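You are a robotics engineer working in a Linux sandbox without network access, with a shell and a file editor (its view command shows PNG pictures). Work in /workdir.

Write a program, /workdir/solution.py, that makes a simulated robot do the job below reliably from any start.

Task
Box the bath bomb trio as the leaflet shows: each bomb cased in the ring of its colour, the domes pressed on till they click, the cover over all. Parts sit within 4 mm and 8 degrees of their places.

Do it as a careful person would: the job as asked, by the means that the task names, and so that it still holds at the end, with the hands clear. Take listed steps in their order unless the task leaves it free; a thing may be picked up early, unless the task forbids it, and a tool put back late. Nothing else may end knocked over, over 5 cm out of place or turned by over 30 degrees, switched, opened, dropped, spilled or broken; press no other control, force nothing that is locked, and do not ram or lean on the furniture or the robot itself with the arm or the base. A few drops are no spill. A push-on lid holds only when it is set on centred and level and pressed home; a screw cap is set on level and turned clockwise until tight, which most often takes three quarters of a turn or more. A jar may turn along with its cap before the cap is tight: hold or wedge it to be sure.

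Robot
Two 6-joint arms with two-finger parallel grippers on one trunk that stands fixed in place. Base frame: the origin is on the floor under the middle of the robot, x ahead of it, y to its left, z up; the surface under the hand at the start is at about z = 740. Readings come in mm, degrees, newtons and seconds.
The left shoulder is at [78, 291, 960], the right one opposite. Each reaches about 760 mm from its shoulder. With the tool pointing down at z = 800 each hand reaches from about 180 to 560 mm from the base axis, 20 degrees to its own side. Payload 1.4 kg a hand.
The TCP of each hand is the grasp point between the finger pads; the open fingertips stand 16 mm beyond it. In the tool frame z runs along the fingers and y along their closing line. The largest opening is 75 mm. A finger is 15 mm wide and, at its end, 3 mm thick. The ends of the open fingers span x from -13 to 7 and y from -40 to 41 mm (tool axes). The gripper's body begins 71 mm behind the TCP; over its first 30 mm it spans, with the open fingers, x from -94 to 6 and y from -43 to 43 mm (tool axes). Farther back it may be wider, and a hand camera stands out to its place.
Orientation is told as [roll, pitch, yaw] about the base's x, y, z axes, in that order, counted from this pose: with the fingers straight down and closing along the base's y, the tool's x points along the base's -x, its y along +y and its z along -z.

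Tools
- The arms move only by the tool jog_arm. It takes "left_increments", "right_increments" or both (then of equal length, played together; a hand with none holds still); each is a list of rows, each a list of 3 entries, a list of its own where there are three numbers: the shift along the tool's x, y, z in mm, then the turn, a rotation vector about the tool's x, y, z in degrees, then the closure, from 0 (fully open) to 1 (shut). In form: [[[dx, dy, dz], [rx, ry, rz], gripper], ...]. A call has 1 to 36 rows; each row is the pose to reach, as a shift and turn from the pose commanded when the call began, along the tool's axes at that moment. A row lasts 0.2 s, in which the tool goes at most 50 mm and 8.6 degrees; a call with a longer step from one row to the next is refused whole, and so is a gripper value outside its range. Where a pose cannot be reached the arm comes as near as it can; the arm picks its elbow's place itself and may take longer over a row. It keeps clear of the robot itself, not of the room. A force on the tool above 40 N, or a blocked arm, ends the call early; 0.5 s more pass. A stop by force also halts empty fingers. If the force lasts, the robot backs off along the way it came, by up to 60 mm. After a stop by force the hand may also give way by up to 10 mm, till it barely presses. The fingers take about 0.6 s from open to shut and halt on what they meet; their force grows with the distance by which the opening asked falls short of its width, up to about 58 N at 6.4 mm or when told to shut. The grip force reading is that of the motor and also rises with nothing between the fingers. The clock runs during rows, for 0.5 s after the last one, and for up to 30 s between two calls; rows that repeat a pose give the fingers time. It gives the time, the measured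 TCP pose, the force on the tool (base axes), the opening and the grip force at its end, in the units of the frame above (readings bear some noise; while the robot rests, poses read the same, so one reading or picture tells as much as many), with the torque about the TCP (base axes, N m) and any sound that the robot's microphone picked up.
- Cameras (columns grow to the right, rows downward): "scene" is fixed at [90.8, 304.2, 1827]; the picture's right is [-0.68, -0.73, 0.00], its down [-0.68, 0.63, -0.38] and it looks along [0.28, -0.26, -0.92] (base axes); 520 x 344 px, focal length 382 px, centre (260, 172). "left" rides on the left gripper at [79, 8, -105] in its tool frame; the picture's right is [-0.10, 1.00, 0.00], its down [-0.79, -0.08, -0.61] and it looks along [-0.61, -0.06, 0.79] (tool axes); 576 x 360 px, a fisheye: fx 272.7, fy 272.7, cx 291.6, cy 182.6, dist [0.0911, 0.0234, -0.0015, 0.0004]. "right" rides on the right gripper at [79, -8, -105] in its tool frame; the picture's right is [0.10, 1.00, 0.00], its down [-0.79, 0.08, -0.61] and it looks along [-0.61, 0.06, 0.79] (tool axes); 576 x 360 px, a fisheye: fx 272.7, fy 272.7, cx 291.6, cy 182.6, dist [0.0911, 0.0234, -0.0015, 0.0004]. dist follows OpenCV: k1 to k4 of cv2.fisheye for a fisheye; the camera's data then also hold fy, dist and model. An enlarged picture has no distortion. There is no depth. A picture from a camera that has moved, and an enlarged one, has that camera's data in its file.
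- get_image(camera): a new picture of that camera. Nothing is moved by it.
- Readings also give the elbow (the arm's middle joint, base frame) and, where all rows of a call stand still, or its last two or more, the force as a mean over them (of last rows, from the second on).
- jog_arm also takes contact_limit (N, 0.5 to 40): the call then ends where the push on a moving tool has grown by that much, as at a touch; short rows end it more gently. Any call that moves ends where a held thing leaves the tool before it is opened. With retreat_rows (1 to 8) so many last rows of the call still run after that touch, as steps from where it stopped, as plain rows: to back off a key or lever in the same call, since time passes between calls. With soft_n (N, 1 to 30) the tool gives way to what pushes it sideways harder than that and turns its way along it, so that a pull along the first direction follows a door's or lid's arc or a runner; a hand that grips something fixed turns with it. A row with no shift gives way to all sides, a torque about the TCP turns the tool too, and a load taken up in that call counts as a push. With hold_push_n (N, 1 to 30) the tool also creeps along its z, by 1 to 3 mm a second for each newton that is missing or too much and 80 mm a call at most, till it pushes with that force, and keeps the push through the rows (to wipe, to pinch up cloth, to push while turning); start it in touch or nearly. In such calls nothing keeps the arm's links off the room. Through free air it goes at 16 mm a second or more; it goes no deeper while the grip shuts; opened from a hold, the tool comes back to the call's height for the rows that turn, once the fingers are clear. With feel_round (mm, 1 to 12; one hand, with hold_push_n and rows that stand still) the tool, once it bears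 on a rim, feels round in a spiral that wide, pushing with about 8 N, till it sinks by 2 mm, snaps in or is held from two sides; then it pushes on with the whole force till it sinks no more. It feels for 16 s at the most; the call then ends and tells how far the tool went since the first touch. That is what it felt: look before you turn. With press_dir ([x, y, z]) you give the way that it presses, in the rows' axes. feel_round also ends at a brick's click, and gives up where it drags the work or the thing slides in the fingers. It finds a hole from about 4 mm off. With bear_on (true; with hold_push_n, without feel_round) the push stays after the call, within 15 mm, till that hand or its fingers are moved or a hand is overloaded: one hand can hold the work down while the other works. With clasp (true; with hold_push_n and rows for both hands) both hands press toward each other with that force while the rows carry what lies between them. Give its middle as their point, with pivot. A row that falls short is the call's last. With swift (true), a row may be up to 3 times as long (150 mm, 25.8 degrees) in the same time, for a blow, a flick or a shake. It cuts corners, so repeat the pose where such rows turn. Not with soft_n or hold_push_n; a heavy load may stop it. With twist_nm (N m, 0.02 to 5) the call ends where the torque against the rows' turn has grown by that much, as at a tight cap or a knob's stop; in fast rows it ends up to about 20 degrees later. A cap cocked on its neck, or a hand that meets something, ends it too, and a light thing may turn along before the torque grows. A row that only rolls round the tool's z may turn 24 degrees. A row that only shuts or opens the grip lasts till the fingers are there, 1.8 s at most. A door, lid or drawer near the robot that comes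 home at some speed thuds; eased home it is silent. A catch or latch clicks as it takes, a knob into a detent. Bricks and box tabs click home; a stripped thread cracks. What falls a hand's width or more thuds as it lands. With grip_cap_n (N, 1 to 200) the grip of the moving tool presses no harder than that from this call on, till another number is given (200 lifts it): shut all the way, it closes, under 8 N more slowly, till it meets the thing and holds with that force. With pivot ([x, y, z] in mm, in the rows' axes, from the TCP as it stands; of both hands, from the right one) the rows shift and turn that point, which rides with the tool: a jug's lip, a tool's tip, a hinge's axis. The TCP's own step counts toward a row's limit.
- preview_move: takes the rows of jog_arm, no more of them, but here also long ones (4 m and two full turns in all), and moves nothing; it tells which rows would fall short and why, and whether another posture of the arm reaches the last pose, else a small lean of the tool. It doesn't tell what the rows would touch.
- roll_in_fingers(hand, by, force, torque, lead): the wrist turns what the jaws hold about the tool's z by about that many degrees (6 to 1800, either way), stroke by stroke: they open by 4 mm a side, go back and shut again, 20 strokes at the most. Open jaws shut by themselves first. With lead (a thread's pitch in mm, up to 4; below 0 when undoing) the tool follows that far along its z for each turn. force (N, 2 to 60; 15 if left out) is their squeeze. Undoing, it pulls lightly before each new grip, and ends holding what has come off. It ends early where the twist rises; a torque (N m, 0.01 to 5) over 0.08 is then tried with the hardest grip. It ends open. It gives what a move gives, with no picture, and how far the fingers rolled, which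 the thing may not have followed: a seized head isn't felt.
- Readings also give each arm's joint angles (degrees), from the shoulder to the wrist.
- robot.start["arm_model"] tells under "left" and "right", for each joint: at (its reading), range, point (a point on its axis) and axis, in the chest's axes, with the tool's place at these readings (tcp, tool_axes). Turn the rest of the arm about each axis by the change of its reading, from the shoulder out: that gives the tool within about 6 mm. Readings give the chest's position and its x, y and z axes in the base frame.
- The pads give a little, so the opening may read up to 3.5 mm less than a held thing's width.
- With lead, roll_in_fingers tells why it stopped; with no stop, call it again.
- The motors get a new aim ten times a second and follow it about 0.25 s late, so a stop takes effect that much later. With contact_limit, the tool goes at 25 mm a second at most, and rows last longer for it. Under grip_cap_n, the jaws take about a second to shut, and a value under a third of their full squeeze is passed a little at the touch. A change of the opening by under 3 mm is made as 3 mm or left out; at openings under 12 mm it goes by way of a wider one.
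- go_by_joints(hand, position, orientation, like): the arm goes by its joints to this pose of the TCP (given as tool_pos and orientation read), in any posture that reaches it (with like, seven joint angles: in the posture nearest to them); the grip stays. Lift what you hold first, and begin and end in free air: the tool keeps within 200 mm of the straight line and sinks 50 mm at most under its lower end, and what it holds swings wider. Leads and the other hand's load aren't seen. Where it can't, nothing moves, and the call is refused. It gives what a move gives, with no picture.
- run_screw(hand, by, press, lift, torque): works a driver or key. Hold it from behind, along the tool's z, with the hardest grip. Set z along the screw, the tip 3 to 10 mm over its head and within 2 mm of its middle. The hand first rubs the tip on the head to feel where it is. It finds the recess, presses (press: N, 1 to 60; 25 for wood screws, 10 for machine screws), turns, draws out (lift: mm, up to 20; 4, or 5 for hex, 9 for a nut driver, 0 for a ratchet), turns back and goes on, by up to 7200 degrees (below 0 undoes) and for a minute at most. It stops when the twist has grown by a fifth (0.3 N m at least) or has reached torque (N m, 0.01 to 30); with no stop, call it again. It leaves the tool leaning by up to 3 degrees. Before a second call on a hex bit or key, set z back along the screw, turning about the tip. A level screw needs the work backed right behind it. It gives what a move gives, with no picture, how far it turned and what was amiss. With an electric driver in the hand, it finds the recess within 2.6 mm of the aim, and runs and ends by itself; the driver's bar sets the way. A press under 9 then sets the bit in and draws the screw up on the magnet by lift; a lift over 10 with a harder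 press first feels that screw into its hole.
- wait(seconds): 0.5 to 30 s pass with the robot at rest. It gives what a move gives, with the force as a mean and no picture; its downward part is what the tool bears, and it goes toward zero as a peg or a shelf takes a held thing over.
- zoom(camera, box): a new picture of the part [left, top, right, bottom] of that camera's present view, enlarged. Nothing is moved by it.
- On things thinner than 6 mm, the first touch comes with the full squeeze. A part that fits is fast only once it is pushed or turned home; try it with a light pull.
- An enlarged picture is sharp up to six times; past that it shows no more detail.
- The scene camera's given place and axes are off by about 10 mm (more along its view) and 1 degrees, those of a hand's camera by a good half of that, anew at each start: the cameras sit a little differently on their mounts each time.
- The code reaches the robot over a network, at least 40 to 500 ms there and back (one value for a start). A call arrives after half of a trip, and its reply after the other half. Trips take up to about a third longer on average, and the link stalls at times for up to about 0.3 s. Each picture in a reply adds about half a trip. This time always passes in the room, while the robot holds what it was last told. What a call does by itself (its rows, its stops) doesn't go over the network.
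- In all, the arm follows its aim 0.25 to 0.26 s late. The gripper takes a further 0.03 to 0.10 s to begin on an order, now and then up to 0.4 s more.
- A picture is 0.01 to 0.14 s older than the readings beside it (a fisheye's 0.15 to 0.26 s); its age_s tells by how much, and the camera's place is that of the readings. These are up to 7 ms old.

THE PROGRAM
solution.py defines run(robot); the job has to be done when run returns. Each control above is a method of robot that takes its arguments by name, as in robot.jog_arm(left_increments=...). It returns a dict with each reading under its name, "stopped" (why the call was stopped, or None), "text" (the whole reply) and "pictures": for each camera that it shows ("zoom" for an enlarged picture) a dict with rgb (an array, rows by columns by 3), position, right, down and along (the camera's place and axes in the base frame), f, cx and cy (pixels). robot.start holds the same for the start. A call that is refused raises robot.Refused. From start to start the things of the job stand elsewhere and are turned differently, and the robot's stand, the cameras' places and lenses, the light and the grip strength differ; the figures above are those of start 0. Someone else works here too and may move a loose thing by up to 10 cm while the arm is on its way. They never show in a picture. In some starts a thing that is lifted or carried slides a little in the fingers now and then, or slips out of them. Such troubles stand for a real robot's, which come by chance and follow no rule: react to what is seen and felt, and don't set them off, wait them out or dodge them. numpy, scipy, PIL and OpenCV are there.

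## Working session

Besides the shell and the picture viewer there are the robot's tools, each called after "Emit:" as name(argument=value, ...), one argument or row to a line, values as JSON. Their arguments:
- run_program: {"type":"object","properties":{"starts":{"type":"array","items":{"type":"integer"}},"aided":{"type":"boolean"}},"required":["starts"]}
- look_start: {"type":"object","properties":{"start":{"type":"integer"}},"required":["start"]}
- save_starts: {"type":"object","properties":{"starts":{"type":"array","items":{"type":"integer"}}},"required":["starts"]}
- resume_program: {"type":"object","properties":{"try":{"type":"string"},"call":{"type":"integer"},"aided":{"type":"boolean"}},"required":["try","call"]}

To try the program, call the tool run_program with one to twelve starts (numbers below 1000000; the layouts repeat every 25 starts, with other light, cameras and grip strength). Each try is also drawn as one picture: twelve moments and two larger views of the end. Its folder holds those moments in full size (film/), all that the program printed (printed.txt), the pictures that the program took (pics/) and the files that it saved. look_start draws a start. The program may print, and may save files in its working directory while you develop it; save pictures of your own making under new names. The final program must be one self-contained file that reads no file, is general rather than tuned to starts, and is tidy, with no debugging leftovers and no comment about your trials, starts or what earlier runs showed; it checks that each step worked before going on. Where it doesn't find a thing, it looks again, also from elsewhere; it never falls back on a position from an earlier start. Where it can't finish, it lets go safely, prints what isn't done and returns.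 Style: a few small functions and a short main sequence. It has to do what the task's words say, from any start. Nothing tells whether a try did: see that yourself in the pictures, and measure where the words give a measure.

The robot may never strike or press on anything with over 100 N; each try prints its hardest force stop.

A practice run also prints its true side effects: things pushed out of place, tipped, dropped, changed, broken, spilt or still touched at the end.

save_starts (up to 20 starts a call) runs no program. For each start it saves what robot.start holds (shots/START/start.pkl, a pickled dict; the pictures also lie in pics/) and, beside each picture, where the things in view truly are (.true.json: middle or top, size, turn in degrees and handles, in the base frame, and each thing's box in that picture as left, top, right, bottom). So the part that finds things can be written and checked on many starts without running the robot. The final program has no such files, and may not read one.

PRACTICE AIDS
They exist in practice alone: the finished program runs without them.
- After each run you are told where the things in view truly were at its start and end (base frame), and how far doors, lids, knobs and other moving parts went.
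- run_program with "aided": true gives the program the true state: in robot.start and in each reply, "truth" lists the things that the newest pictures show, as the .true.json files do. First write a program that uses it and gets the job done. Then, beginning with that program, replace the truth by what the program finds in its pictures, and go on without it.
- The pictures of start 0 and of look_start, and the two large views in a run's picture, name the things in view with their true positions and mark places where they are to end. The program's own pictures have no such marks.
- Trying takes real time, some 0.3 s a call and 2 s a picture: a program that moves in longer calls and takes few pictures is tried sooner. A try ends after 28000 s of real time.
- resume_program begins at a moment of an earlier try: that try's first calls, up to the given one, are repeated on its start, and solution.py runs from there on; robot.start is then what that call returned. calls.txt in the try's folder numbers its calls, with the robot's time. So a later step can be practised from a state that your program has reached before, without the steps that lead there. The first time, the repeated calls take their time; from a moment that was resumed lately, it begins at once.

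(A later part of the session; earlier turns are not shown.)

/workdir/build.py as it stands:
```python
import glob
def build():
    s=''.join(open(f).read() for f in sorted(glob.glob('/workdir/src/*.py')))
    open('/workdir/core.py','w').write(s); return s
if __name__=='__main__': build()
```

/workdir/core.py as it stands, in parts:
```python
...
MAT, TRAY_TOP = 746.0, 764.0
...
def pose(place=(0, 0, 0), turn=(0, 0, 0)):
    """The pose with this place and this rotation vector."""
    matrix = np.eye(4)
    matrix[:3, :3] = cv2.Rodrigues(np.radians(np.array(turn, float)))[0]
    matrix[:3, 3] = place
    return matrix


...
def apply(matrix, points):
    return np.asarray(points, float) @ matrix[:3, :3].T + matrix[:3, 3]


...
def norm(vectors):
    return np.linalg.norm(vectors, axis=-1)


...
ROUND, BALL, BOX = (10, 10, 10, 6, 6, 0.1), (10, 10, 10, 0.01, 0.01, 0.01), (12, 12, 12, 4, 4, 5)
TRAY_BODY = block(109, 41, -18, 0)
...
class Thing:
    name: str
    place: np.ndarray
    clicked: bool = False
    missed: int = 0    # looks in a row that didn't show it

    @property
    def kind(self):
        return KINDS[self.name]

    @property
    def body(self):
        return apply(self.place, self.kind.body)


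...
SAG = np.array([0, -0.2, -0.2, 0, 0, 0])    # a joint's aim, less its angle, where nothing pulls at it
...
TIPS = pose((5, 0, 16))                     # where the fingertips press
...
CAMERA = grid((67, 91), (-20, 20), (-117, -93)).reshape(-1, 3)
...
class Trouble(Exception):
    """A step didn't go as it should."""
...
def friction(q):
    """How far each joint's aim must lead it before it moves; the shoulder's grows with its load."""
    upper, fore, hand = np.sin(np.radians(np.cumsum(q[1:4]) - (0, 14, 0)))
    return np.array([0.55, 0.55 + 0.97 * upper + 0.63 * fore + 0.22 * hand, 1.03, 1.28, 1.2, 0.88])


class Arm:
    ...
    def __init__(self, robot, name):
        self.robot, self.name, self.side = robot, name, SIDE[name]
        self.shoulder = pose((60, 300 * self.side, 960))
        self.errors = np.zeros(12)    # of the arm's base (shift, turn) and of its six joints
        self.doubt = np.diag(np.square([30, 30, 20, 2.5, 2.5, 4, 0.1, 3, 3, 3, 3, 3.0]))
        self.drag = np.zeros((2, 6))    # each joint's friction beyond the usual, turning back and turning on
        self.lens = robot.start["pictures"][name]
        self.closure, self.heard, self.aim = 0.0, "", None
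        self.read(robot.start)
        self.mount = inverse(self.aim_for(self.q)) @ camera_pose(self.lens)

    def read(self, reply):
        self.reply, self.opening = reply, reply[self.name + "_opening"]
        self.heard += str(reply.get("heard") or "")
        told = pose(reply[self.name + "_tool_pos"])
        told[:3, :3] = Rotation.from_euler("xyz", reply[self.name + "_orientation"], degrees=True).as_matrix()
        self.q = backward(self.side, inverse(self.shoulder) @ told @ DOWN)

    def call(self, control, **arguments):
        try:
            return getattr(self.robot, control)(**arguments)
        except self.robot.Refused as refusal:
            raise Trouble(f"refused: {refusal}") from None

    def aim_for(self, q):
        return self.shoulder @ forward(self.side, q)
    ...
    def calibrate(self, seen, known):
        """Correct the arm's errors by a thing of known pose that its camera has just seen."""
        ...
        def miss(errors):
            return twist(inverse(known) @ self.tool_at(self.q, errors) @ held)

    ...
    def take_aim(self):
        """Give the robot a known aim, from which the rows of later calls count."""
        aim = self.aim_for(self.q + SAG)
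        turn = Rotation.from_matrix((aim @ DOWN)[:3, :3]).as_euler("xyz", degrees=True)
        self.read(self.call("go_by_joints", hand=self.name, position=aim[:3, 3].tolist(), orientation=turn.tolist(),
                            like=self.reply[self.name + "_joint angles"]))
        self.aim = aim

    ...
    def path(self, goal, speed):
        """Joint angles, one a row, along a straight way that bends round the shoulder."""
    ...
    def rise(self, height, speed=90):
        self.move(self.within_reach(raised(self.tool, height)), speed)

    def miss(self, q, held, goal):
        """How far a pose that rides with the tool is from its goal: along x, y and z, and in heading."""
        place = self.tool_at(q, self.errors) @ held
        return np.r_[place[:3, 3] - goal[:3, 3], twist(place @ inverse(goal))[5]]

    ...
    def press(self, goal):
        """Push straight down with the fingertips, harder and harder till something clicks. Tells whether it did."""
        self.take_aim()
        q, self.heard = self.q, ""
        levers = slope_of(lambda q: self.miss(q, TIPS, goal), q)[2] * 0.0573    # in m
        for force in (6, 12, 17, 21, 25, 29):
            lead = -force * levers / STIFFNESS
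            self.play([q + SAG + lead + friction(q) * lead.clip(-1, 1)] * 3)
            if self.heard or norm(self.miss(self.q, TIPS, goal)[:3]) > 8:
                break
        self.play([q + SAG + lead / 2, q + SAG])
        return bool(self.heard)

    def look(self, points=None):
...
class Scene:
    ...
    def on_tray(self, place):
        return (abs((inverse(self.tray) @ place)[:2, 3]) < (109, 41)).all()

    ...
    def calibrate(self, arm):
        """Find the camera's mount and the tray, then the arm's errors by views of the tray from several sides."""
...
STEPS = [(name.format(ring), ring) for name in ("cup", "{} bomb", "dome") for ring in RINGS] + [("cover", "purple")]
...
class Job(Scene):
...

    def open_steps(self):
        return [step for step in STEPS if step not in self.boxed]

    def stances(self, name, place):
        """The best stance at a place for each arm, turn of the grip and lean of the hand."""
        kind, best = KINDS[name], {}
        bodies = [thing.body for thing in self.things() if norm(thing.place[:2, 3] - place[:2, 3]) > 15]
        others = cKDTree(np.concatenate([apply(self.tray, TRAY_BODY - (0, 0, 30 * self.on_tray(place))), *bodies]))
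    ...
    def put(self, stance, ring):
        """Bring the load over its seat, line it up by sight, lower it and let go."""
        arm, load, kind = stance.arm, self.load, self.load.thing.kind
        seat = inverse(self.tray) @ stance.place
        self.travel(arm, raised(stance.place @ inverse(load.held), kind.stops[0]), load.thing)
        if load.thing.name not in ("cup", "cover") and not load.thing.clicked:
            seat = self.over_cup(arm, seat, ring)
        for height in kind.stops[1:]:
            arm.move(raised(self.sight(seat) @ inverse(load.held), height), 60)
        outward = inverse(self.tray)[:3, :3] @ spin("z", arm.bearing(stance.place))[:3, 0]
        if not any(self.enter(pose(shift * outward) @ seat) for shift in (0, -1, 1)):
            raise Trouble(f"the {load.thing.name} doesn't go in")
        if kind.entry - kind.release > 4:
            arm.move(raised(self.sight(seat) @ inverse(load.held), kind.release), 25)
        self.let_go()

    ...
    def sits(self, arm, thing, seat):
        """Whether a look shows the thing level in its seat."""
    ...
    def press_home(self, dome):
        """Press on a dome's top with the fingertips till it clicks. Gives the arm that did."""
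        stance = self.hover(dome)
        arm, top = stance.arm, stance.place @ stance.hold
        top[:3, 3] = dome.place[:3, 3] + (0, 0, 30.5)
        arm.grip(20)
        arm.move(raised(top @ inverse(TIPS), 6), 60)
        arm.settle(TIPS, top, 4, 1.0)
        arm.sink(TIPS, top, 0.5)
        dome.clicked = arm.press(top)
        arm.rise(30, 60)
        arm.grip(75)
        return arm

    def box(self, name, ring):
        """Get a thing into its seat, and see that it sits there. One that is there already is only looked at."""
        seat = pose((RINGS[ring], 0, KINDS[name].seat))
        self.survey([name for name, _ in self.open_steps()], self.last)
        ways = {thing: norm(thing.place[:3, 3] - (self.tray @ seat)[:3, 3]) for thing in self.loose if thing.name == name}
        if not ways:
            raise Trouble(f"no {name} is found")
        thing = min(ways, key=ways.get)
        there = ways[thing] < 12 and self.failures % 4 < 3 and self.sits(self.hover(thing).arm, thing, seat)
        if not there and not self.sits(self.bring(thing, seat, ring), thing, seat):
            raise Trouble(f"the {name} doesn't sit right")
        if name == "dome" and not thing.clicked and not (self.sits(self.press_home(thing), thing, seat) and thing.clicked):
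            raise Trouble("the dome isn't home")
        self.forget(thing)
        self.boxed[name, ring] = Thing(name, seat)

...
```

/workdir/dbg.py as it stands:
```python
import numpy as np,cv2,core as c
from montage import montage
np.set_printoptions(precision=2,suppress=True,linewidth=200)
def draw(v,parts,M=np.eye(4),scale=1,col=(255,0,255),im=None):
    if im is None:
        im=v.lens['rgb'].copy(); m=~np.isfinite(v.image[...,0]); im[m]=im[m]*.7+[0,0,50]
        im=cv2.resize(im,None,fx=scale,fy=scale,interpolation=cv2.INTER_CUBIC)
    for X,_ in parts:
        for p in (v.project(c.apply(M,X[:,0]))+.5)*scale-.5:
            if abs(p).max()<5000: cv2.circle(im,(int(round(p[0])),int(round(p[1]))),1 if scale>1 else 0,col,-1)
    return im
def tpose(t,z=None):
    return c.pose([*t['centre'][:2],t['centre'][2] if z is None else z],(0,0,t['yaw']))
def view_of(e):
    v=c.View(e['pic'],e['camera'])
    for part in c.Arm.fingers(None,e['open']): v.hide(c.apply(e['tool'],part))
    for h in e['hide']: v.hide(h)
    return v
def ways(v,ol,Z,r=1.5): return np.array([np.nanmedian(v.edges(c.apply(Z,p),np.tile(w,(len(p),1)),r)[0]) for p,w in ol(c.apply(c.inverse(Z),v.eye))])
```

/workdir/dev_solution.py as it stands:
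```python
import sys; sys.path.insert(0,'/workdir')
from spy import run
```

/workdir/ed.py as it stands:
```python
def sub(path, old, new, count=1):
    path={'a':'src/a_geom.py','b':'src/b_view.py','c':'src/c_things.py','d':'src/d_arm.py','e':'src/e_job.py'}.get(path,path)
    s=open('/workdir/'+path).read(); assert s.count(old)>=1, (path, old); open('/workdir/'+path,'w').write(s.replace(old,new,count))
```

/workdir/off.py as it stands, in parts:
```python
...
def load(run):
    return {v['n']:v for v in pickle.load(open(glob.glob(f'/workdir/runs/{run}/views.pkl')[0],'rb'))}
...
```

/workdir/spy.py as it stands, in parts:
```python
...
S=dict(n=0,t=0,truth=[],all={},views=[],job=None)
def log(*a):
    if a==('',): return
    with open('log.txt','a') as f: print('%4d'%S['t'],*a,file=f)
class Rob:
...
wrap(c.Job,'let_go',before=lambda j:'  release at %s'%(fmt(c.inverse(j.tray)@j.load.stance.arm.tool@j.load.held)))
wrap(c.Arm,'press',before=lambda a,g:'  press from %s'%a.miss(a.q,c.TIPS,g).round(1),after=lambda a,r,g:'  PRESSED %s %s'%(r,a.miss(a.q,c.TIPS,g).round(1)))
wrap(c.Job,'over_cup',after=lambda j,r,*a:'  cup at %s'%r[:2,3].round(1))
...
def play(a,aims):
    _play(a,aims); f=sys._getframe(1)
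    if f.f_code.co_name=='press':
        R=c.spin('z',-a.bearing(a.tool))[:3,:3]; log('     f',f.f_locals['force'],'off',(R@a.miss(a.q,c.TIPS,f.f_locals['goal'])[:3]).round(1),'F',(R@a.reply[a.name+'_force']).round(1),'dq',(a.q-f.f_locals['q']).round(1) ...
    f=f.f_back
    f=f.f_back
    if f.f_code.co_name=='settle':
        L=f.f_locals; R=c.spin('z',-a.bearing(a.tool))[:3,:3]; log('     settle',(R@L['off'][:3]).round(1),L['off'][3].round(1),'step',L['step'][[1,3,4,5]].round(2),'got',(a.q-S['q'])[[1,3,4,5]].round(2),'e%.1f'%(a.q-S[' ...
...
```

```bash
cd /workdir && cat > e1.py <<'EOF'
from ed import sub
sub('d','''        self.closure, self.heard, self.aim = 0.0, "", None
''','''        self.closure, self.clicks, self.aim = 0.0, 0, None
''')
sub('d','''        self.heard += str(reply.get("heard") or "")
''','')
sub('d','''        try:
            return getattr(self.robot, control)(**arguments)
        except self.robot.Refused as refusal:
            raise Trouble(f"refused: {refusal}") from None
''','''        try:
            reply = getattr(self.robot, control)(**arguments)
        except self.robot.Refused as refusal:
            raise Trouble(f"refused: {refusal}") from None
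        self.clicks += "snap" in str(reply.get("heard"))
        return reply
''')
sub('d','''        """Push straight down with the fingertips, harder and harder till something clicks. Tells whether it did."""
        self.take_aim()
        q, self.heard = self.q, ""
''','''        """Push straight down with the fingertips, harder and harder till something clicks or they slip."""
        self.take_aim()
        q, clicks = self.q, self.clicks
''')
sub('d','''            self.play([q + SAG + lead + friction(q) * lead.clip(-1, 1)] * 3)
            if self.heard or norm(self.miss(self.q, TIPS, goal)[:3]) > 8:
                break
        self.play([q + SAG + lead / 2, q + SAG])
        return bool(self.heard)
''','''            with suppress(Trouble):    # a firm push may count as a blocked arm
                self.play([q + SAG + lead + friction(q) * lead.clip(-1, 1)] * 3)
            if self.clicks > clicks or norm(self.miss(self.q, TIPS, goal)[:3]) > 6 + force / 3:
                break
        if self.aim is not None:
            self.play([q + SAG + lead / 2, q + SAG])
''')
sub('c','''    clicked: bool = False
''','')
sub('e','''    def open_steps(self):
        return [step for step in STEPS if step not in self.boxed]
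''','''    def open_steps(self):
        return [step for step in STEPS if step not in self.boxed]

    def clicked(self):
        """Whether the dome in work has been heard to click."""
        return sum(arm.clicks for arm in self.arms) > sum(name == "dome" for name, _ in self.boxed)
''')
sub('e','''and not load.thing.clicked:''','''and not self.clicked():''')
sub('e','''        dome.clicked = arm.press(top)
''','''        arm.press(top)
''')
sub('e','''        if name == "dome" and not thing.clicked and not (self.sits(self.press_home(thing), thing, seat) and thing.clicked):
''','''        if name == "dome" and not self.clicked() and not (self.sits(self.press_home(thing), thing, seat) and self.clicked()):
''')
sub('spy.py',"""after=lambda a,r,g:'  PRESSED %s %s'%(r,a.miss(a.q,c.TIPS,g).round(1)))""","""after=lambda a,r,g:'  PRESSED %s %s'%(a.clicks>S['clicks'],a.miss(a.q,c.TIPS,g).round(1)))""")
sub('spy.py',"""before=lambda a,g:'  press from %s'%a.miss(a.q,c.TIPS,g).round(1)""","""before=lambda a,g:S.update(clicks=a.clicks) or '  press %s from %s q %s'%(a.name,a.miss(a.q,c.TIPS,g).round(1),a.q.round())""")
EOF
python3 e1.py && python3 build.py; cat probe.py | head -40; grep -n "BOX dome" runs/029_start12/log.txt runs/029_start24/log.txt | cut -c1-90; grep -n "go_by\|jog" runs/029_start12/calls.txt | sed -n 1,3p | cut -c1-200; awk '$0 ~ / 79[0-9]\./' runs/029_start12/calls.txt | cut -c1-100
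```

```text
import sys; sys.path.insert(0,'/workdir')
import core as c, numpy as np, pickle,re
np.set_printoptions(suppress=True,linewidth=200,precision=2,floatmode='fixed',sign=' ')
def run(robot):
    l,a=c.Arm(robot,'left'),c.Arm(robot,'right')
    l.take_aim(); l.move(c.pose((250,450,1000))@c.spin('y',180))
    a.take_aim(); a.move(c.pose((400,-300,950))@c.spin('y',180))
    print(a.reply['text']); print(a.reply.keys())
    for step in (0.04,0.06,0.004):
        a.jog([np.array([0,10,0,0,0,5.])]); a.jog([np.zeros(6)]*3); t=a.tool
        for k in range(100): a.jog([np.array([0,step,0,0,0,step])])
        print(step,c.twist(c.inverse(t)@a.tool))
    t=a.tool
    for k in range(100): a.jog([np.zeros(6)])
    print(0,c.twist(c.inverse(t)@a.tool))
runs/029_start12/log.txt:248: 516 BOX dome orange call 381 cpu 34 drag [[[0.3, 0.0], [0.2,
runs/029_start12/log.txt:298: 603 BOX dome purple call 450 cpu 38 drag [[[0.1, -0.0], [0.1
runs/029_start12/log.txt:342: 710 BOX dome green call 515 cpu 42 drag [[[0.1, -0.0], [-0.0
runs/029_start12/log.txt:401: 845 BOX dome green call 604 cpu 47 drag [[[0.1, -0.0], [-0.0
runs/029_start12/log.txt:422: 911 BOX dome green call 641 cpu 49 drag [[[0.1, -0.0], [-0.0
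runs/029_start24/log.txt:347: 805 BOX dome orange call 522 cpu 54 drag [[[0.6, -0.1], [0.4
runs/029_start24/log.txt:399: 936 BOX dome purple call 598 cpu 59 drag [[[0.6, -0.1], [0.3
runs/029_start24/log.txt:469:1140 BOX dome green call 706 cpu 69 drag [[[0.6, 0.1], [0.1, 
runs/029_start24/log.txt:518:1322 BOX dome green call 802 cpu 77 drag [[[0.6, 0.1], [0.1, 
runs/029_start24/log.txt:542:1430 BOX dome green call 852 cpu 82 drag [[[0.6, 0.1], [0.1, 
1:1 0.8 s go_by_joints
2:2 3.0 s jog_arm
3:3 4.9 s jog_arm
570 791.3 s jog_arm
571 792.1 s jog_arm
572 792.2 s zoom
573 792.6 s zoom
574 794.9 s jog_arm
575 795.0 s zoom
576 799.4 s jog_arm
```

```bash
cd /workdir && cat > probe.py <<'EOF'
import sys; sys.path.insert(0,'/workdir')
import spy, core as c, numpy as np
def run(robot):
    r=spy.Rob(robot)
    st=dict(robot.wait(seconds=0.5)); st['pictures']={n:robot.get_image(camera=n)['pictures'][n] for n in c.SIDE}
    r.start=st
    job=c.Job(r)
    for a in job.arms: a.take_aim(); a.rise(60)
    job.tray=None
    for a in job.arms:
        if job.tray is None:
            job.tray=c.pose((550,39,764),(0,0,-90))
            for n,ring in c.STEPS[:8]: job.boxed[n,ring]=c.Thing(n,c.pose((c.RINGS[ring],0,c.KINDS[n].seat)))
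        job.calibrate(a)
    dome=c.Thing('dome',job.tray@c.pose((68,0,11)))
    job.loose.append(dome)
    arms=job.arms; 
    _st=job.stances
    job.stances=lambda n,p:{k:v for k,v in _st(n,p).items() if v.arm.name=='left'}
    spy.log([spy.st(s) for s in job.stances('dome',dome.place).values()])
    for k in range(2):
        job.press_home(dome)
EOF
cat > solution.py <<'EOF'
import sys; sys.path.insert(0,'/workdir')
from probe import run
EOF
```

```text
(no output)
```

Emit:
resume_program(
  try="029_start12",
  call=574,
  aided=true,
)

```text
start 12: the program ran to its end; ended at 980 s after 107 calls; force stops 0; side effects: none; picture: runs/030_start12/film.png
truly, at the start (base frame, mm): gift tray middle [549.0, 40.0, 755.0], turned -90.0 degrees; case cup middle [411.0, 232.0, 760.0], turned 67.0 degrees; small bath bomb middle [677.0, 406.0, 762.0], turned -13.0 degrees; case cup middle [431.0, 444.0, 760.0], turned -85.0 degrees; small bath bomb middle [416.0, 330.0, 768.0], turned -87.0 degrees; case cup middle [597.0, 499.0, 754.0], turned 101.0 degrees; small bath bomb middle [448.0, 124.0, 768.0], turned -129.0 degrees; ribboned cover middle [594.0, -245.0, 788.0], turned -90.0 degrees; case dome middle [420.0, -23.0, 762.0], turned -89.0 degrees; case dome middle [497.0, -253.0, 762.0], turned 105.0 degrees; case dome middle [464.0, -340.0, 762.0], turned -25.0 degrees; bath bomb board middle [499.0, 40.0, 747.0], turned -90.0 degrees
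truly, at the end (base frame, mm): gift tray middle [550.0, 39.0, 755.0], turned -90.0 degrees; case cup middle [550.0, 107.0, 766.0], turned 54.0 degrees; small bath bomb middle [549.0, 107.0, 778.0], turned -93.0 degrees; case cup middle [550.0, 39.0, 766.0], turned -165.0 degrees; small bath bomb middle [550.0, 39.0, 778.0], turned -156.0 degrees; case cup middle [550.0, -30.0, 766.0], turned 15.0 degrees; small bath bomb middle [551.0, -29.0, 778.0], turned -163.0 degrees; ribboned cover middle [594.0, -245.0, 788.0], turned -90.0 degrees; case dome middle [550.0, 107.0, 790.0], turned -115.0 degrees; case dome middle [550.0, 39.0, 790.0], turned 179.0 degrees; case dome middle [550.0, -30.0, 790.0], turned 41.0 degrees; bath bomb board middle [499.0, 40.0, 747.0], turned -90.0 degrees; bath bomb leaflet middle [807.0, 98.0, 873.0], turned -96.0 degrees
```

```bash
cd /workdir && grep -v "read_tray" runs/030_start12/log.txt | cut -c1-170 | tail -50
```

```text
 794    TEXT right joints allow a turn about the tool's z of: [150.0, -80.0]
 800    TEXT left joints allow a turn about the tool's z of: [80.0, -160.0]
 814    TEXT taken
 844  CALIB left [11.1  0.6 -7.9 -0.5 -0.2  0.  -0.   0.7 -1.5  3.3  0.4 -0.2]
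 900  CALIB right [-1.5 14.9 -4.7 -1.4 -0.3 -2.5 -0.  -0.4 -0.4 -0.9  1.6  2.3]
 900 ['l r590 lean30 swing-30 c2.9 w57', 'l r590 lean35 swing-30 c3.1 w57', 'l r590 lean40 swing-30 c5.4 w57', 'l r590 lean45 swing-30 c9.8 w57']
 916     11 meas_dome 0.70 (552.2 -30.5 775.2|-0.6 0.7) d(2.3 1.3 0.2)  T(549, -30, 791) t0 rel(69.0 -1.0)
 926      settle [-3.6 -0.2 -0.1] 0.1 step [ 0.   -0.82  0.02  0.  ] got [-0.07 -1.37  0.03  0.04] e0.5
 926   over [ 1.2 -1.1  3.   0.2]
 932   sunk [ 3.2 -3.2  2.7  0.1] False
 932   press left from [ 3.2 -3.2  2.7  0.1] q [ 32.  64.  43.  44.  75. -28.]
 934      f 6 off [ 3.2  0.3 -1.6] F [ 4.9 -0.2 10.2] dq [-0.   0.5 -0.1  0.   0.2  0. ]
 935      f 12 off [ 0.8  0.3 -4.4] F [-6.1 -0.8 13.8] dq [-0.   0.7  0.1  0.3  0.2 -0. ]
 936    HEARD snap
 936      f 17 off [-1.1 -0.1 -8.9] F [ 3.2  0.7 19.6] dq [-0.   0.9  0.6  0.1  0.2 -0. ]
 938      f 17 off [ 4.4 -0.4  1.7] F [-8.9 -1.3 -1.9] dq [-0.  -0.1  0.6 -0.6  0.   0. ]
 938   PRESSED True [ 3.5 -2.8  1.7  0.1]
 944     12 meas_dome 0.69 (553.2 -29.9 774.0|-0.6 0.8) d(-0.1 1.2 -1.2)  T(550, -30, 790) t0 rel(69.0 0.0)
 953      settle [-3.  -0.4  0. ] -0.0 step [ 0.   -0.69  0.09  0.  ] got [ 0.09 -0.11  0.02 -0.04] e-0.2
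 955      settle [-1.8 -1.3  0.2] -0.1 step [ 0.   -0.4   0.41  0.  ] got [-0.2  -0.45  0.32 -0.01] e0.5
 957      settle [-1.4  0.4  0. ] 0.1 step [ 0.   -0.34 -0.12  0.  ] got [ 0.04 -0.23 -0.17  0.03] e-0.1
 957   over [ 1.2 -0.2  5.6  0.1]
 963   sunk [ 0.7 -1.1  2.4 -0.1] False
 963   press left from [ 0.7 -1.1  2.4 -0.1] q [ 32.  63.  46.  42.  75. -28.]
 965      f 6 off [ 0.1  0.6 -1.4] F [ 2.2 -0.6  9.2] dq [-0.1  0.5 -0.1  0.2  0.1 -0. ]
 966      f 12 off [-2.2  0.1 -4.1] F [-8.4 -0.8 14.2] dq [ 0.   0.8 -0.3  0.7  0.2 -0.1]
 968      f 17 off [-4.2 -0.2 -7.8] F [ 3.3  0.6 20.6] dq [ 0.   1.  -0.   0.7  0.2 -0. ]
 969    STOPPED stopped in row 3 (left hand): the arm was blocked (hand on something outside); the commanded pose is now the measured one
 969    TEXT stops so far: 1
 969    TEXT stopped in row 3 (left hand): the arm was blocked (hand on something outside); the commanded pose is now the measured one
 972    STOPPED stopped in row 7 (left hand): the arm was blocked (hand on something outside); the commanded pose is now the measured one
 972    TEXT stops so far: 2
 972    TEXT stopped in row 7 (left hand): the arm was blocked (hand on something outside); the commanded pose is now the measured one
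 975    STOPPED stopped in row 7 (left hand): the arm was blocked (hand on something outside); the commanded pose is now the measured one
 975    TEXT stops so far: 3
 975   PRESSED False [-1.7  0.6 -2.  -0.1]
```

```bash
cd /workdir && cp dev_solution.py solution.py; ls runs/029_start18 | grep -v "^d[0-9]"; cat runs/029_start18/printed.txt | head; ls shots | head -40 | tr '\n' ' '; python3 - <<'EOF'
import pickle
V=pickle.load(open('/workdir/runs/029_start18/views.pkl','rb'))
print(V[20]['truth'][0])
EOF
```

```text
calls.txt
film
film.png
log.txt
pics
printed.txt
solution.py
views.pkl
cup, orange ring: the cup doesn't go in
cup, green ring: no hand can bring the cup to its place
cup, green ring: no hand can bring the cup to its place
cup, green ring: no hand can bring the cup to its place
Not done: cup (green ring), orange bomb (orange ring), purple bomb (purple ring), green bomb (green ring), dome (orange ring), dome (purple ring), dome (green ring), cover (purple ring)
0 1 10 11 12 13 14 15 16 17 18 19 2 20 21 22 23 24 3 4 5 6 7 8 9 {'name': 'gift tray', 'centre': [501.0, -78.0, 755.0], 'size': [218.0, 82.0, 18.0], 'yaw': -108.0, 'tilt': 0, 'foot_top_z': [746.0, 764.0]}
```

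```bash
cd /workdir && cat > t40.py <<'EOF'
"""who was moved by someone: first truth sightings of loose things that don't match the start's places"""
import pickle,glob,json,re,numpy as np,sys
for d in sorted(glob.glob('runs/0*_start*')):
    try: V=pickle.load(open(d+'/views.pkl','rb'))
    except Exception: continue
    s=int(d.split('start')[1])
    if not V or not any(v.get('truth') for v in V) or s>24 or d.startswith('runs/030'): continue
    T=[]
    for f in glob.glob(f'shots/{s}/pics/*.true.json'):
        j=json.load(open(f)); T+=j if isinstance(j,list) else j.get('things',[])
    P=[(t['name'],np.array(t['centre'][:2])) for t in T]
    out={}
    for v in V:
        for t in v['truth']:
            if 'board' in t['name'] or 'leaflet' in t['name']: continue
            p=np.array(t['centre'][:2]); same=[np.linalg.norm(p-q) for n,q in P if n==t['name']]
            tray=[y for y in v['truth'] if 'tray' in y['name']]
            if not same or t['foot_top_z'][0]>747.5: continue
            if 14<min(same):
                key=(t['name'],tuple((p/12).round()))
                if key not in out and not any(k[0]==t['name'] and np.linalg.norm(np.array(k[1])-p/12)<2.5 for k in out):
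                    q=[q for n,q in P if n==t['name']][int(np.argmin(same))]
                    r=lambda p:min(np.linalg.norm(p-(60,y)) for y in (300,-300))
                    out[key]='%s#%d %s->%s d%d r%d->%d'%(t['name'].split()[-1],v['n'],q.astype(int),p.astype(int),min(same),r(q),r(p))
    print(d[5:],'; '.join(out.values()))
EOF
python3 t40.py | cut -c1-260
```

```text
021_start0 bomb#201 [399 180]->[302 -56] d255 r359->343
021_start21 
023_start0 bomb#172 [399 180]->[303 -56] d254 r359->344
023_start12 bomb#124 [448 124]->[548 106] d101 r426->525
023_start20 
023_start21 
023_start22 cup#64 [407 306]->[426 105] d201 r347->414; cup#88 [407 306]->[385 107] d200 r347->377; bomb#163 [ 466 -102]->[546   7] d135 r451->567
023_start5 cup#67 [679 249]->[770 265] d92 r621->710; cup#72 [ 447 -182]->[407  99] d283 r404->401; bomb#146 [445  16]->[540 -89] d141 r478->524; dome#219 [ 395 -366]->[ 381 -363] d14 r341->327
028_start0 
028_start12 bomb#108 [448 124]->[550 106] d103 r426->527; cover#205 [ 594 -245]->[ 410 -177] d196 r536->370
028_start20 
028_start21 
028_start22 cup#71 [407 306]->[427 105] d201 r347->415; cup#91 [633 128]->[413  45] d235 r598->435
028_start5 cup#77 [ 447 -182]->[414  97] d280 r404->408; cup#98 [486 401]->[370 140] d285 r437->348
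029_start12 bomb#119 [448 124]->[552 106] d105 r426->528
029_start18 
029_start20 cup#46 [475 172]->[381 109] d113 r434->373
029_start24 cup#128 [608 131]->[581  14] d120 r573->594; dome#236 [ 688 -134]->[ 583 -148] d105 r649->544; bomb#253 [533 134]->[577  15] d126 r501->590
```

```bash
cd /workdir && grep -n -E "^ *[0-9]+ +(5[5-9]|6[0-9]) |TROUBLE|PLAN|BOX" runs/023_start5/log.txt | sed -n 1,32p | cut -c1-150; python3 - <<'EOF'
import json,glob,numpy as np
for s in range(25):
    T=[]
    for f in glob.glob(f'/workdir/shots/{s}/pics/*scene*.true.json'):
        j=json.load(open(f)); T+=j if isinstance(j,list) else j.get('things',[])
    r=lambda p:min(np.linalg.norm(np.array(p[:2])-(60,y)) for y in (300,-300))
    L=sorted([(int(r(t['centre'])),t['name'].split()[-1]) for t in T if t['name'].split()[-1] in('cup','dome','bomb','cover','tray')],reverse=True)
    print(s,len(L),L[:3],end=' | ' if s%2==0 else '\n')
EOF
```

```text
54: 174 BOX cup orange call 100 cpu 22
56: 174  PLAN r r406 lean25 swing0 c0.7 w52 -> r r558 lean25 swing0 c0.7 w52 
63: 201     55 meas_cup 0.95 (451.4 -179.0 803.0|0.8 0.1) d(-1.5 0.5 0.7) op49.4 T(445, -182, 790) t0
64: 211     56 meas_cup 0.85 (541.0 -18.2 827.9|0.0 0.1) d(-0.1 -0.0 0.0) op49.4 T(541, -22, 814) t0 rel(-66.0 2.0)
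65: 211     57 read_tray 1.00 (540.8 -83.2 763.2|-0.2 -0.2|-89.6) d(-2.7 -1.0 -0.8)  T(539, -88, 755) t0 y-90
66: 215     58 meas_cup 0.78 (542.1 -14.8 799.2|-0.3 -0.4) d(0.1 0.0 -0.0) op49.4 T(540, -15, 785) t1 rel(-73.0 1.0)
67: 215     59 read_tray 1.00 (543.0 -86.6 763.3|-0.2 0.0|-89.8) d(0.7 1.1 -0.7)  T(539, -88, 755) t0 y-90
68: 218     60 meas_cup 0.80 (543.4 -16.8 784.9|-0.5 0.1) d(0.1 -0.0 -0.0) op49.4 T(542, -19, 771) t1 rel(-69.0 3.0)
69: 218     61 read_tray 1.00 (541.9 -85.3 763.5|-0.2 -0.1|-89.7) d(-0.6 0.1 -0.5)  T(539, -88, 755) t0 y-90
73: 226     62 meas_cup 0.80 (541.7 -16.8 784.7|-0.2 0.1) d(0.0 0.0 -0.0) op49.4 T(541, -19, 770) t0 rel(-69.0 2.0)
74: 226     63 read_tray 1.00 (541.9 -85.2 763.5|-0.2 -0.0|-89.7) d(-0.6 0.0 -0.5)  T(539, -88, 755) t0 y-90
79: 235     64 meas_cup 0.95 (541.8 -17.3 780.2|-0.1 0.0) d(1.4 -0.7 -1.0)  T(540, -19, 766) t0 rel(-69.0 1.0)
80: 235     65 read_tray 1.00 (541.8 -85.9 764.1|-0.1 0.0|-89.8) d(-0.0 -0.1 0.1)  T(539, -88, 755) t0 y-90
82: 235 BOX cup purple call 136 cpu 24
84: 235  PLAN l r615 lean35 swing0 c2.8 w52 -> l r403 lean35 swing0 c2.8 w52 RELAY (410.0 100.0 774.0|0.0 0.0|-29.7)
85: 256     66 meas_cup 0.93 (678.8 250.9 767.6|-0.1 -0.1) d(5.5 1.5 -3.9)  T(679, 249, 754) t0
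86: 259     67 meas_cup 0.05 (679.1 250.1 767.0|2.5 0.5) d(0.4 -0.8 -0.6)  T(770, 265, 754) t0
87: 259  TROUBLE the cup isn't seen where it should be
89: 265  PLAN l r435 lean15 swing0 c0.2 w52 -> l r403 lean15 swing-15 c0.5 w52 RELAY (410.0 100.0 774.0|0.0 0.0|-44.7)
90: 274     68 meas_cup 0.88 (485.0 402.2 768.7|0.4 -0.1) d(2.0 -1.3 -0.4)  T(486, 401, 754) t0
91: 277     69 meas_cup 0.87 (484.8 403.0 768.3|0.3 0.0) d(0.0 0.8 -0.4)  T(486, 401, 754) t0
99: 312  PLAN r r531 lean20 swing-15 c0.2 w52 -> r r527 lean20 swing45 c1.4 w52 
127: 387 BOX cup green call 209 cpu 31
141: 403  PLAN r r494 lean15 swing44 c0.6 w52 -> r r503 lean15 swing-60 c7.5 w52 
184: 506 BOX orange bomb orange call 275 cpu 37
186: 506  PLAN l r509 lean15 swing0 c0.0 w44 -> l r576 lean30 swing-30 c1.8 w44 
229: 607 BOX purple bomb purple call 330 cpu 40
231: 607  PLAN l r332 lean15 swing0 c0.0 w44 -> l r617 lean35 swing-15 c3.4 w44 
267: 689  TROUBLE the purple bomb doesn't sit right
269: 695  PLAN r r527 lean20 swing60 c1.2 w44 -> r r527 lean25 swing45 c1.9 w44 
296: 760 BOX green bomb green call 415 cpu 43
298: 760  PLAN r r499 lean15 swing0 c0.0 w44 -> r r503 lean15 swing45 c0.6 w44 
0 11 [(516, 'bomb'), (496, 'cover'), (407, 'tray')] | 1 11 [(538, 'cup'), (506, 'cover'), (472, 'tray')]
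2 11 [(585, 'cover'), (564, 'tray'), (536, 'dome')] | 3 11 [(546, 'cup'), (488, 'cup'), (483, 'cover')]
4 11 [(550, 'cup'), (462, 'cup'), (422, 'bomb')] | 5 11 [(621, 'cup'), (584, 'cover'), (523, 'tray')]
6 11 [(517, 'cup'), (447, 'tray'), (442, 'cover')] | 7 11 [(564, 'cup'), (554, 'cover'), (513, 'bomb')]
8 11 [(547, 'dome'), (493, 'cup'), (443, 'cover')] | 9 11 [(525, 'cup'), (498, 'bomb'), (464, 'cover')]
10 11 [(567, 'cup'), (499, 'cup'), (481, 'tray')] | 11 11 [(649, 'bomb'), (619, 'bomb'), (584, 'cover')]
12 11 [(626, 'bomb'), (572, 'cup'), (553, 'tray')] | 13 11 [(644, 'cup'), (606, 'cover'), (574, 'cup')]
14 11 [(585, 'cup'), (567, 'cup'), (498, 'cover')] | 15 11 [(526, 'cup'), (521, 'cup'), (510, 'cover')]
16 11 [(518, 'cup'), (451, 'bomb'), (439, 'tray')] | 17 11 [(517, 'cup'), (482, 'tray'), (470, 'cup')]
18 11 [(653, 'cup'), (599, 'cup'), (591, 'cover')] | 19 11 [(570, 'cup'), (530, 'cover'), (512, 'tray')]
20 11 [(466, 'cup'), (439, 'cover'), (434, 'cup')] | 21 11 [(541, 'cup'), (517, 'cup'), (490, 'bomb')]
22 11 [(598, 'cup'), (544, 'tray'), (539, 'cover')] | 23 11 [(570, 'cover'), (531, 'cup'), (505, 'cup')]
24 11 [(650, 'cover'), (649, 'dome'), (629, 'cup')] | 
```

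```bash
cd /workdir && cat > e1.py <<'EOF'
from ed import sub
sub('e','''kind.widths, range(-20, 50, 5)):''','''kind.widths, range(-20, 60, 5)):''')
sub('e','''                if abs(swing) < 100 and (cost :=''','''                clear = abs(swing) < 100 and apply(tool, CAMERA)[:, 2].min() > MAT + 5
                if clear and (cost :=''')
EOF
python3 e1.py && python3 build.py && cat plan_all.py && timeout 500 python3 plan_all.py 18 24 13 2>&1 | cut -c1-400
```

```text
"""dev: plan every layout from the truth"""
import pickle,sys,numpy as np,core as c,truths
class R:
    Refused=Exception
def st(s): return '%s r%d l%d s%d c%.0f%s'%(s.arm.name[0],c.norm(s.place[:2,3]-s.arm.shoulder[:2,3]),np.degrees(np.arctan2((s.hold[:3,2]@(s.hold[:3,1]*0+np.cross(s.hold[:3,1],(0,0,1)))),-s.hold[2,2])).round(),(c.heading(-(s.place@s.hold)[:,0])-s.arm.bearing(s.place)+180)%360-180,s.cost,'W' if s.width>70 else '')
for n in map(int,sys.argv[1:]) if len(sys.argv)>1 else range(25):
    r=R(); r.start=pickle.load(open(f'shots/{n}/start.pkl','rb')); j=c.Job(r)
    w=c.View(r.start['pictures']['scene'],c.camera_pose(r.start['pictures']['scene']))
    m=np.nan_to_num(c.tint(w.from_above(c.MAT),'mat'))>.4
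    pts=np.argwhere(c.cv2.morphologyEx(np.uint8(m),c.cv2.MORPH_OPEN,np.ones((9,9)))>0)
    j.mat=c.cv2.fillConvexPoly(np.zeros(m.shape,np.uint8),c.cv2.convexHull(pts[:,::-1].astype(np.int32)),1).astype(float)
    cols=list(c.RINGS)
    for t in truths.load(n):
        x,y,z=t['centre']; k=t['name'].split()[-1]
        if k=='tray': j.tray=c.pose((x,y,764),(0,0,t['yaw']))
        elif k in('cup','dome','cover') or 'small' in t['name']:
            name=k if k!='bomb' else cols.pop()+' bomb'
            j.loose.append(c.Thing(name,c.pose((x,y,t['foot_top_z'][0]+c.KINDS[name].rest),(0,0,t['yaw']))))
    o=[]
    for name,ring in c.STEPS:
        seat=c.pose((c.RINGS[ring],0,c.KINDS[name].seat))
        ways={t:c.norm(t.place[:3,3]-(j.tray@seat)[:3,3]) for t in j.loose if t.name==name}
        if not ways: o.append('none '+name); continue
        t=min(ways,key=ways.get)
        try:
            for _ in range(3):
                p,d,direct=j.plan(t,j.stances(name,j.tray@seat))
                if not direct or p.cost>4 or d.cost>4: o.append('%s(%d,%d) %s > %s%s'%(name[:3],*t.place[:2,3],st(p),st(d),'' if direct else ' R'))
                if direct: break
                t.place=d.place
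        except c.Trouble as e: o.append('FAIL %s %s'%(name,t.place[:2,3]))
        j.forget(t); j.boxed[name,ring]=c.Thing(name,seat)
    print(n,j.tray[:2,3],' | '.join(o),flush=True)
18 [501. -78.] cup(712,342) l r653 l45 s0 c6 > l r610 l45 s-30 c9 | gre(621,403) l r570 l25 s0 c1 > l r457 l15 s0 c0 R | cov(651,-334) r r591 l35 s3 c6W > r r493 l35 s-44 c7W
24 [502.  20.] cup(683,389) l r629 l40 s0 c4 > l r583 l40 s15 c4 | dom(688,-134) r r649 l45 s-15 c6 > r r587 l45 s0 c6 R | cov(710,-311) r r650 l45 s12 c15W > r r470 l45 s59 c14W R
13 [460.  52.] cup(682,470) l r644 l40 s0 c9 > l r476 l40 s0 c4 R | cov(666,-303) r r606 l35 s18 c7 > r r431 l35 s54 c6 R
```

```bash
cd /workdir && sed -e "s/p,d,direct=j.plan(t,j.stances(name,j.tray@seat))/D=j.stances(name,j.tray@seat); p,d,direct=j.plan(t,D)\n                if name=='cup' and t.place[0,3]>680: print([st(s) for s in sorted(D.values(),key=lambda s:s.cost)[:3]],[(tuple(q[:2,3]),[round(j.best_pair(a,b)[0],1) for a,b in ((j.stances(name,t.place),j.stances(name,q)),(j.stances(name,q),D))]) for q in j.free_places(name)])/" plan_all.py > t41.py && timeout 500 python3 t41.py 18 24 2>&1 | sed 's/np.float64//g' | cut -c1-1500
```

```text
['r r448 l15 s30 c0', 'r r448 l20 s30 c0', 'r r448 l10 s30 c0'] [(((490.0), (340.0)), [(10.1), (8.1)]), (((530.0), (340.0)), [(10.1), (8.1)]), (((570.0), (-180.0)), [(30.0), (0.6)]), (((570.0), (100.0)), [(10.1), (8.1)]), (((570.0), (140.0)), [(10.1), (8.1)]), (((570.0), (180.0)), [(10.1), (8.1)]), (((570.0), (220.0)), [(10.1), (8.1)]), (((570.0), (260.0)), [(10.1), (8.1)]), (((570.0), (300.0)), [(10.1), (8.1)]), (((570.0), (340.0)), [(10.1), (8.1)]), (((610.0), (-140.0)), [(32.4), (1.8)]), (((610.0), (-100.0)), [(25.9), (2.8)]), (((610.0), (-60.0)), [(11.7), (3.7)]), (((610.0), (60.0)), [(10.2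), (8.2)]), (((610.0), (100.0)), [(10.3), (8.2)]), (((610.0), (140.0)), [(10.4), (8.3)]), (((610.0), (180.0)), [(10.7), (8.5)]), (((610.0), (220.0)), [(10.3), (8.3)]), (((610.0), (260.0)), [(10.2), (8.2)]), (((610.0), (300.0)), [(10.1), (8.1)])]
18 [501. -78.] cup(712,342) l r653 l45 s0 c6 > l r610 l45 s-30 c9 | gre(621,403) l r570 l25 s0 c1 > l r457 l15 s0 c0 R | cov(651,-334) r r591 l35 s3 c6W > r r493 l35 s-44 c7W
['l r583 l30 s0 c2', 'l r583 l35 s0 c3', 'r r600 l35 s-15 c3'] [(((450.0), (-340.0)), [inf, (4.5)]), (((450.0), (-140.0)), [(7.0), (2.6)]), (((450.0), (-100.0)), [(7.0), (2.5)]), (((450.0), (140.0)), [(7.0), (2.5)]), (((450.0), (180.0)), [(7.0), (2.5)]), (((450.0), (220.0)), [(7.0), (2.5)]), (((450.0), (260.0)), [(7.0), (2.6)]), (((490.0), (-140.0)), [(7.0), (4.5)]), (((490.0), (-100.0)), [(7.0), (2.6)]), (((490.0), (220.0)), [(7.0), (2.5)]), (((490.0), (260.0)), [(7.2), (2.6)]), (((530.0), (-140.0)), [(8.5), (4.5)]), (((530.0), (-100.0)), [(7.0), (4.5)]), (((530.0), (220.0)), [(7.0), (2.5)]), (((530.0), (260.0)), [(7.0), (2.5)]), (((530.0), (380.0)), [(7.0), (2.5)]), (((530.0), (420.0)), [(7.0), (2.5)]), (((570.0), (-300.0)), [inf, (4.5)]), (((570.0), (-220.0)), [inf, (4.5)]), (((570.0), (-180.0)), [(18.9), (4.5)]), (((570.0), (-140.0)), [(14.0), (4.5)]), (((570.0), (-100.0)), [(10.2), (4.5)]), (((570.0), (220.0)), [(7.0), (2.5)]), (((570.0), (260.0)), [(7.0), (2.5)]), (((570.0), (300.0)), [(7.0), (2.5)]), (((570.0), (340.0)), [(7.0), (2.5)]), (((570.0), (380.0)), [(7.5), (2.5)]), (((570.0), (420.0)), [(7.3), (2.5)]), (((610.0), (-340.0)), [inf, (4.5)]), (((610.0), (-300.0)), [inf, (4.5)]), (((610.0), (-100.0)), [(17.3), (4.5)]), (((610.0), (140.0)), [(7.0), (2.5)]), (((610.0), (180.0)), [(7.0), (2.5)]), (((610.0), (220.0)), [(7.0), (2.5)]), (((610.0), (260.0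)), [(7.0), (2.5)]), (((610.0), (300.0)), [(7.0), (2.5)]), (((610.0), (340.0)), [(7.2), (2.5)]), (((650.0), (100.0)), 
24 [502.  20.] cup(683,389) l r629 l40 s0 c4 > l r583 l40 s15 c4 | dom(688,-134) r r649 l45 s-15 c6 > r r587 l45 s0 c6 R | cov(710,-311) r r650 l45 s12 c15W > r r470 l45 s59 c14W R
```

```bash
cd /workdir && cat > e1.py <<'EOF'
from ed import sub
sub('e','''        others = cKDTree(np.concatenate([apply(self.tray, TRAY_BODY - (0, 0, 30 * self.on_tray(place))), *bodies]))
''','''        seated = self.on_tray(place)
        others = cKDTree(np.concatenate([apply(self.tray, TRAY_BODY - (0, 0, 30 * seated)), *bodies]))
''')
sub('e','''                    key = arm, turn, lean * (kind.freedom is not BALL)
''','''                    cost *= 1.6 if seated else 1
                    key = arm, turn, lean * (kind.freedom is not BALL)
''')
sub('e','''(total := 0.5 * first[0] + second[0]''','''(total := 0.4 * first[0] + second[0]''')
EOF
python3 e1.py && python3 build.py && (timeout 550 python3 plan_all.py 18 24 13 2 5 7 > p1.txt & timeout 550 python3 plan_all.py 10 11 12 20 22 0 > p2.txt; wait; cat p1.txt p2.txt | cut -c1-420)
```

```text
18 [501. -78.] cup(637,201) l r585 l30 s0 c2 > l r580 l30 s-30 c6 | cup(712,342) l r653 l45 s0 c6 > l r657 l45 s-15 c8 R | pur(485,241) l r429 l15 s0 c0 > l r580 l30 s-30 c5 | gre(621,403) l r570 l25 s0 c1 > l r457 l15 s0 c0 R | cov(651,-334) r r591 l35 s3 c6W > r r493 l35 s-44 c12W
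24 [502.  20.] cup(683,389) l r629 l40 s0 c4 > l r551 l40 s-30 c5 R | dom(688,-134) r r649 l45 s-15 c6 > r r587 l45 s0 c6 R | dom(528,-374) r r473 l35 s0 c3 > r r600 l35 s-15 c5 | cov(710,-311) r r650 l45 s12 c15W > r r470 l45 s59 c14W R | cov(530,-300) r r470 l25 s-30 c1 > r r545 l25 s-38 c5
13 [460.  52.] cup(682,470) l r644 l40 s0 c9 > l r476 l40 s0 c4 R | cov(666,-303) r r606 l35 s18 c7 > r r431 l35 s54 c6 R
2 [541.  -5.] dom(580,-430) r r536 l20 s-45 c2 > r r384 l20 s0 c0 R | cov(645,-320) r r585 l30 s0 c4 > r r448 l30 s51 c3 R | cov(410,-20) r r448 l30 s-38 c4W > r r564 l30 s-33 c8W
5 [539. -88.] cup(679,249) l r621 l35 s0 c4 > l r403 l35 s0 c3 R | cup(486,401) l r437 l15 s0 c0 > l r348 l15 s0 c0 R | pur(394,298) l r334 l15 s0 c0 > l r348 l15 s0 c0 R | gre(573,268) l r513 l15 s0 c0 > l r368 l15 s0 c0 R | cov(629,-433) r r584 l35 s31 c7W > r r431 l35 s5 c6W R
7 [ 497. -106.] cup(624,330) l r564 l25 s0 c1 > l r313 l25 s0 c1 R | pur(344,254) r r622 l40 s0 c4 > r r478 l15 s45 c1 | gre(567,218) l r513 l15 s0 c0 > l r424 l15 s0 c0 R
10 [477.  59.] dom(344,-349) r r288 l15 s0 c0 > r r295 l15 s0 c0 R | cov(526,-275) r r466 l15 s-8 c1W > r r368 l15 s-32 c1W R
11 [485.  70.] ora(686,128) l r649 l45 s0 c6 > l r432 l15 s30 c0 | pur(679,327) l r619 l35 s15 c4 > l r483 l15 s15 c0 | dom(447,-383) r r395 l15 s0 c0 > r r403 l15 s0 c0 R | cov(644,-298) r r584 l30 s4 c4 > r r563 l30 s-30 c5
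12 [549.  40.] cup(597,499) l r572 l35 s0 c3 > l r588 l35 s-30 c5 | gre(677,406) l r626 l40 s0 c4 > l r424 l15 s0 c0 R | dom(497,-253) r r439 l25 s0 c1 > r r384 l25 s0 c1 R | cov(594,-245) r r536 l40 s-5 c9W > r r595 l40 s-34 c17W
20 [ 376. -105.] cup(220,-18) l r355 l35 s-75 c9 > l r368 l35 s0 c3 R
22 [549. -60.] cup(564,259) l r505 l15 s0 c0 > l r438 l15 s0 c0 R | cup(407,306) l r347 l15 s-45 c1 > l r403 l15 s0 c0 R | pur(589,397) l r537 l20 s0 c0 > l r403 l15 s0 c0 R | gre(418,235) r r643 l40 s0 c6 > r r518 l20 s45 c1 | cov(599,-296) r r539 l25 s-6 c2W > r r544 l25 s-26 c5W
0 [363. -28.] 
```

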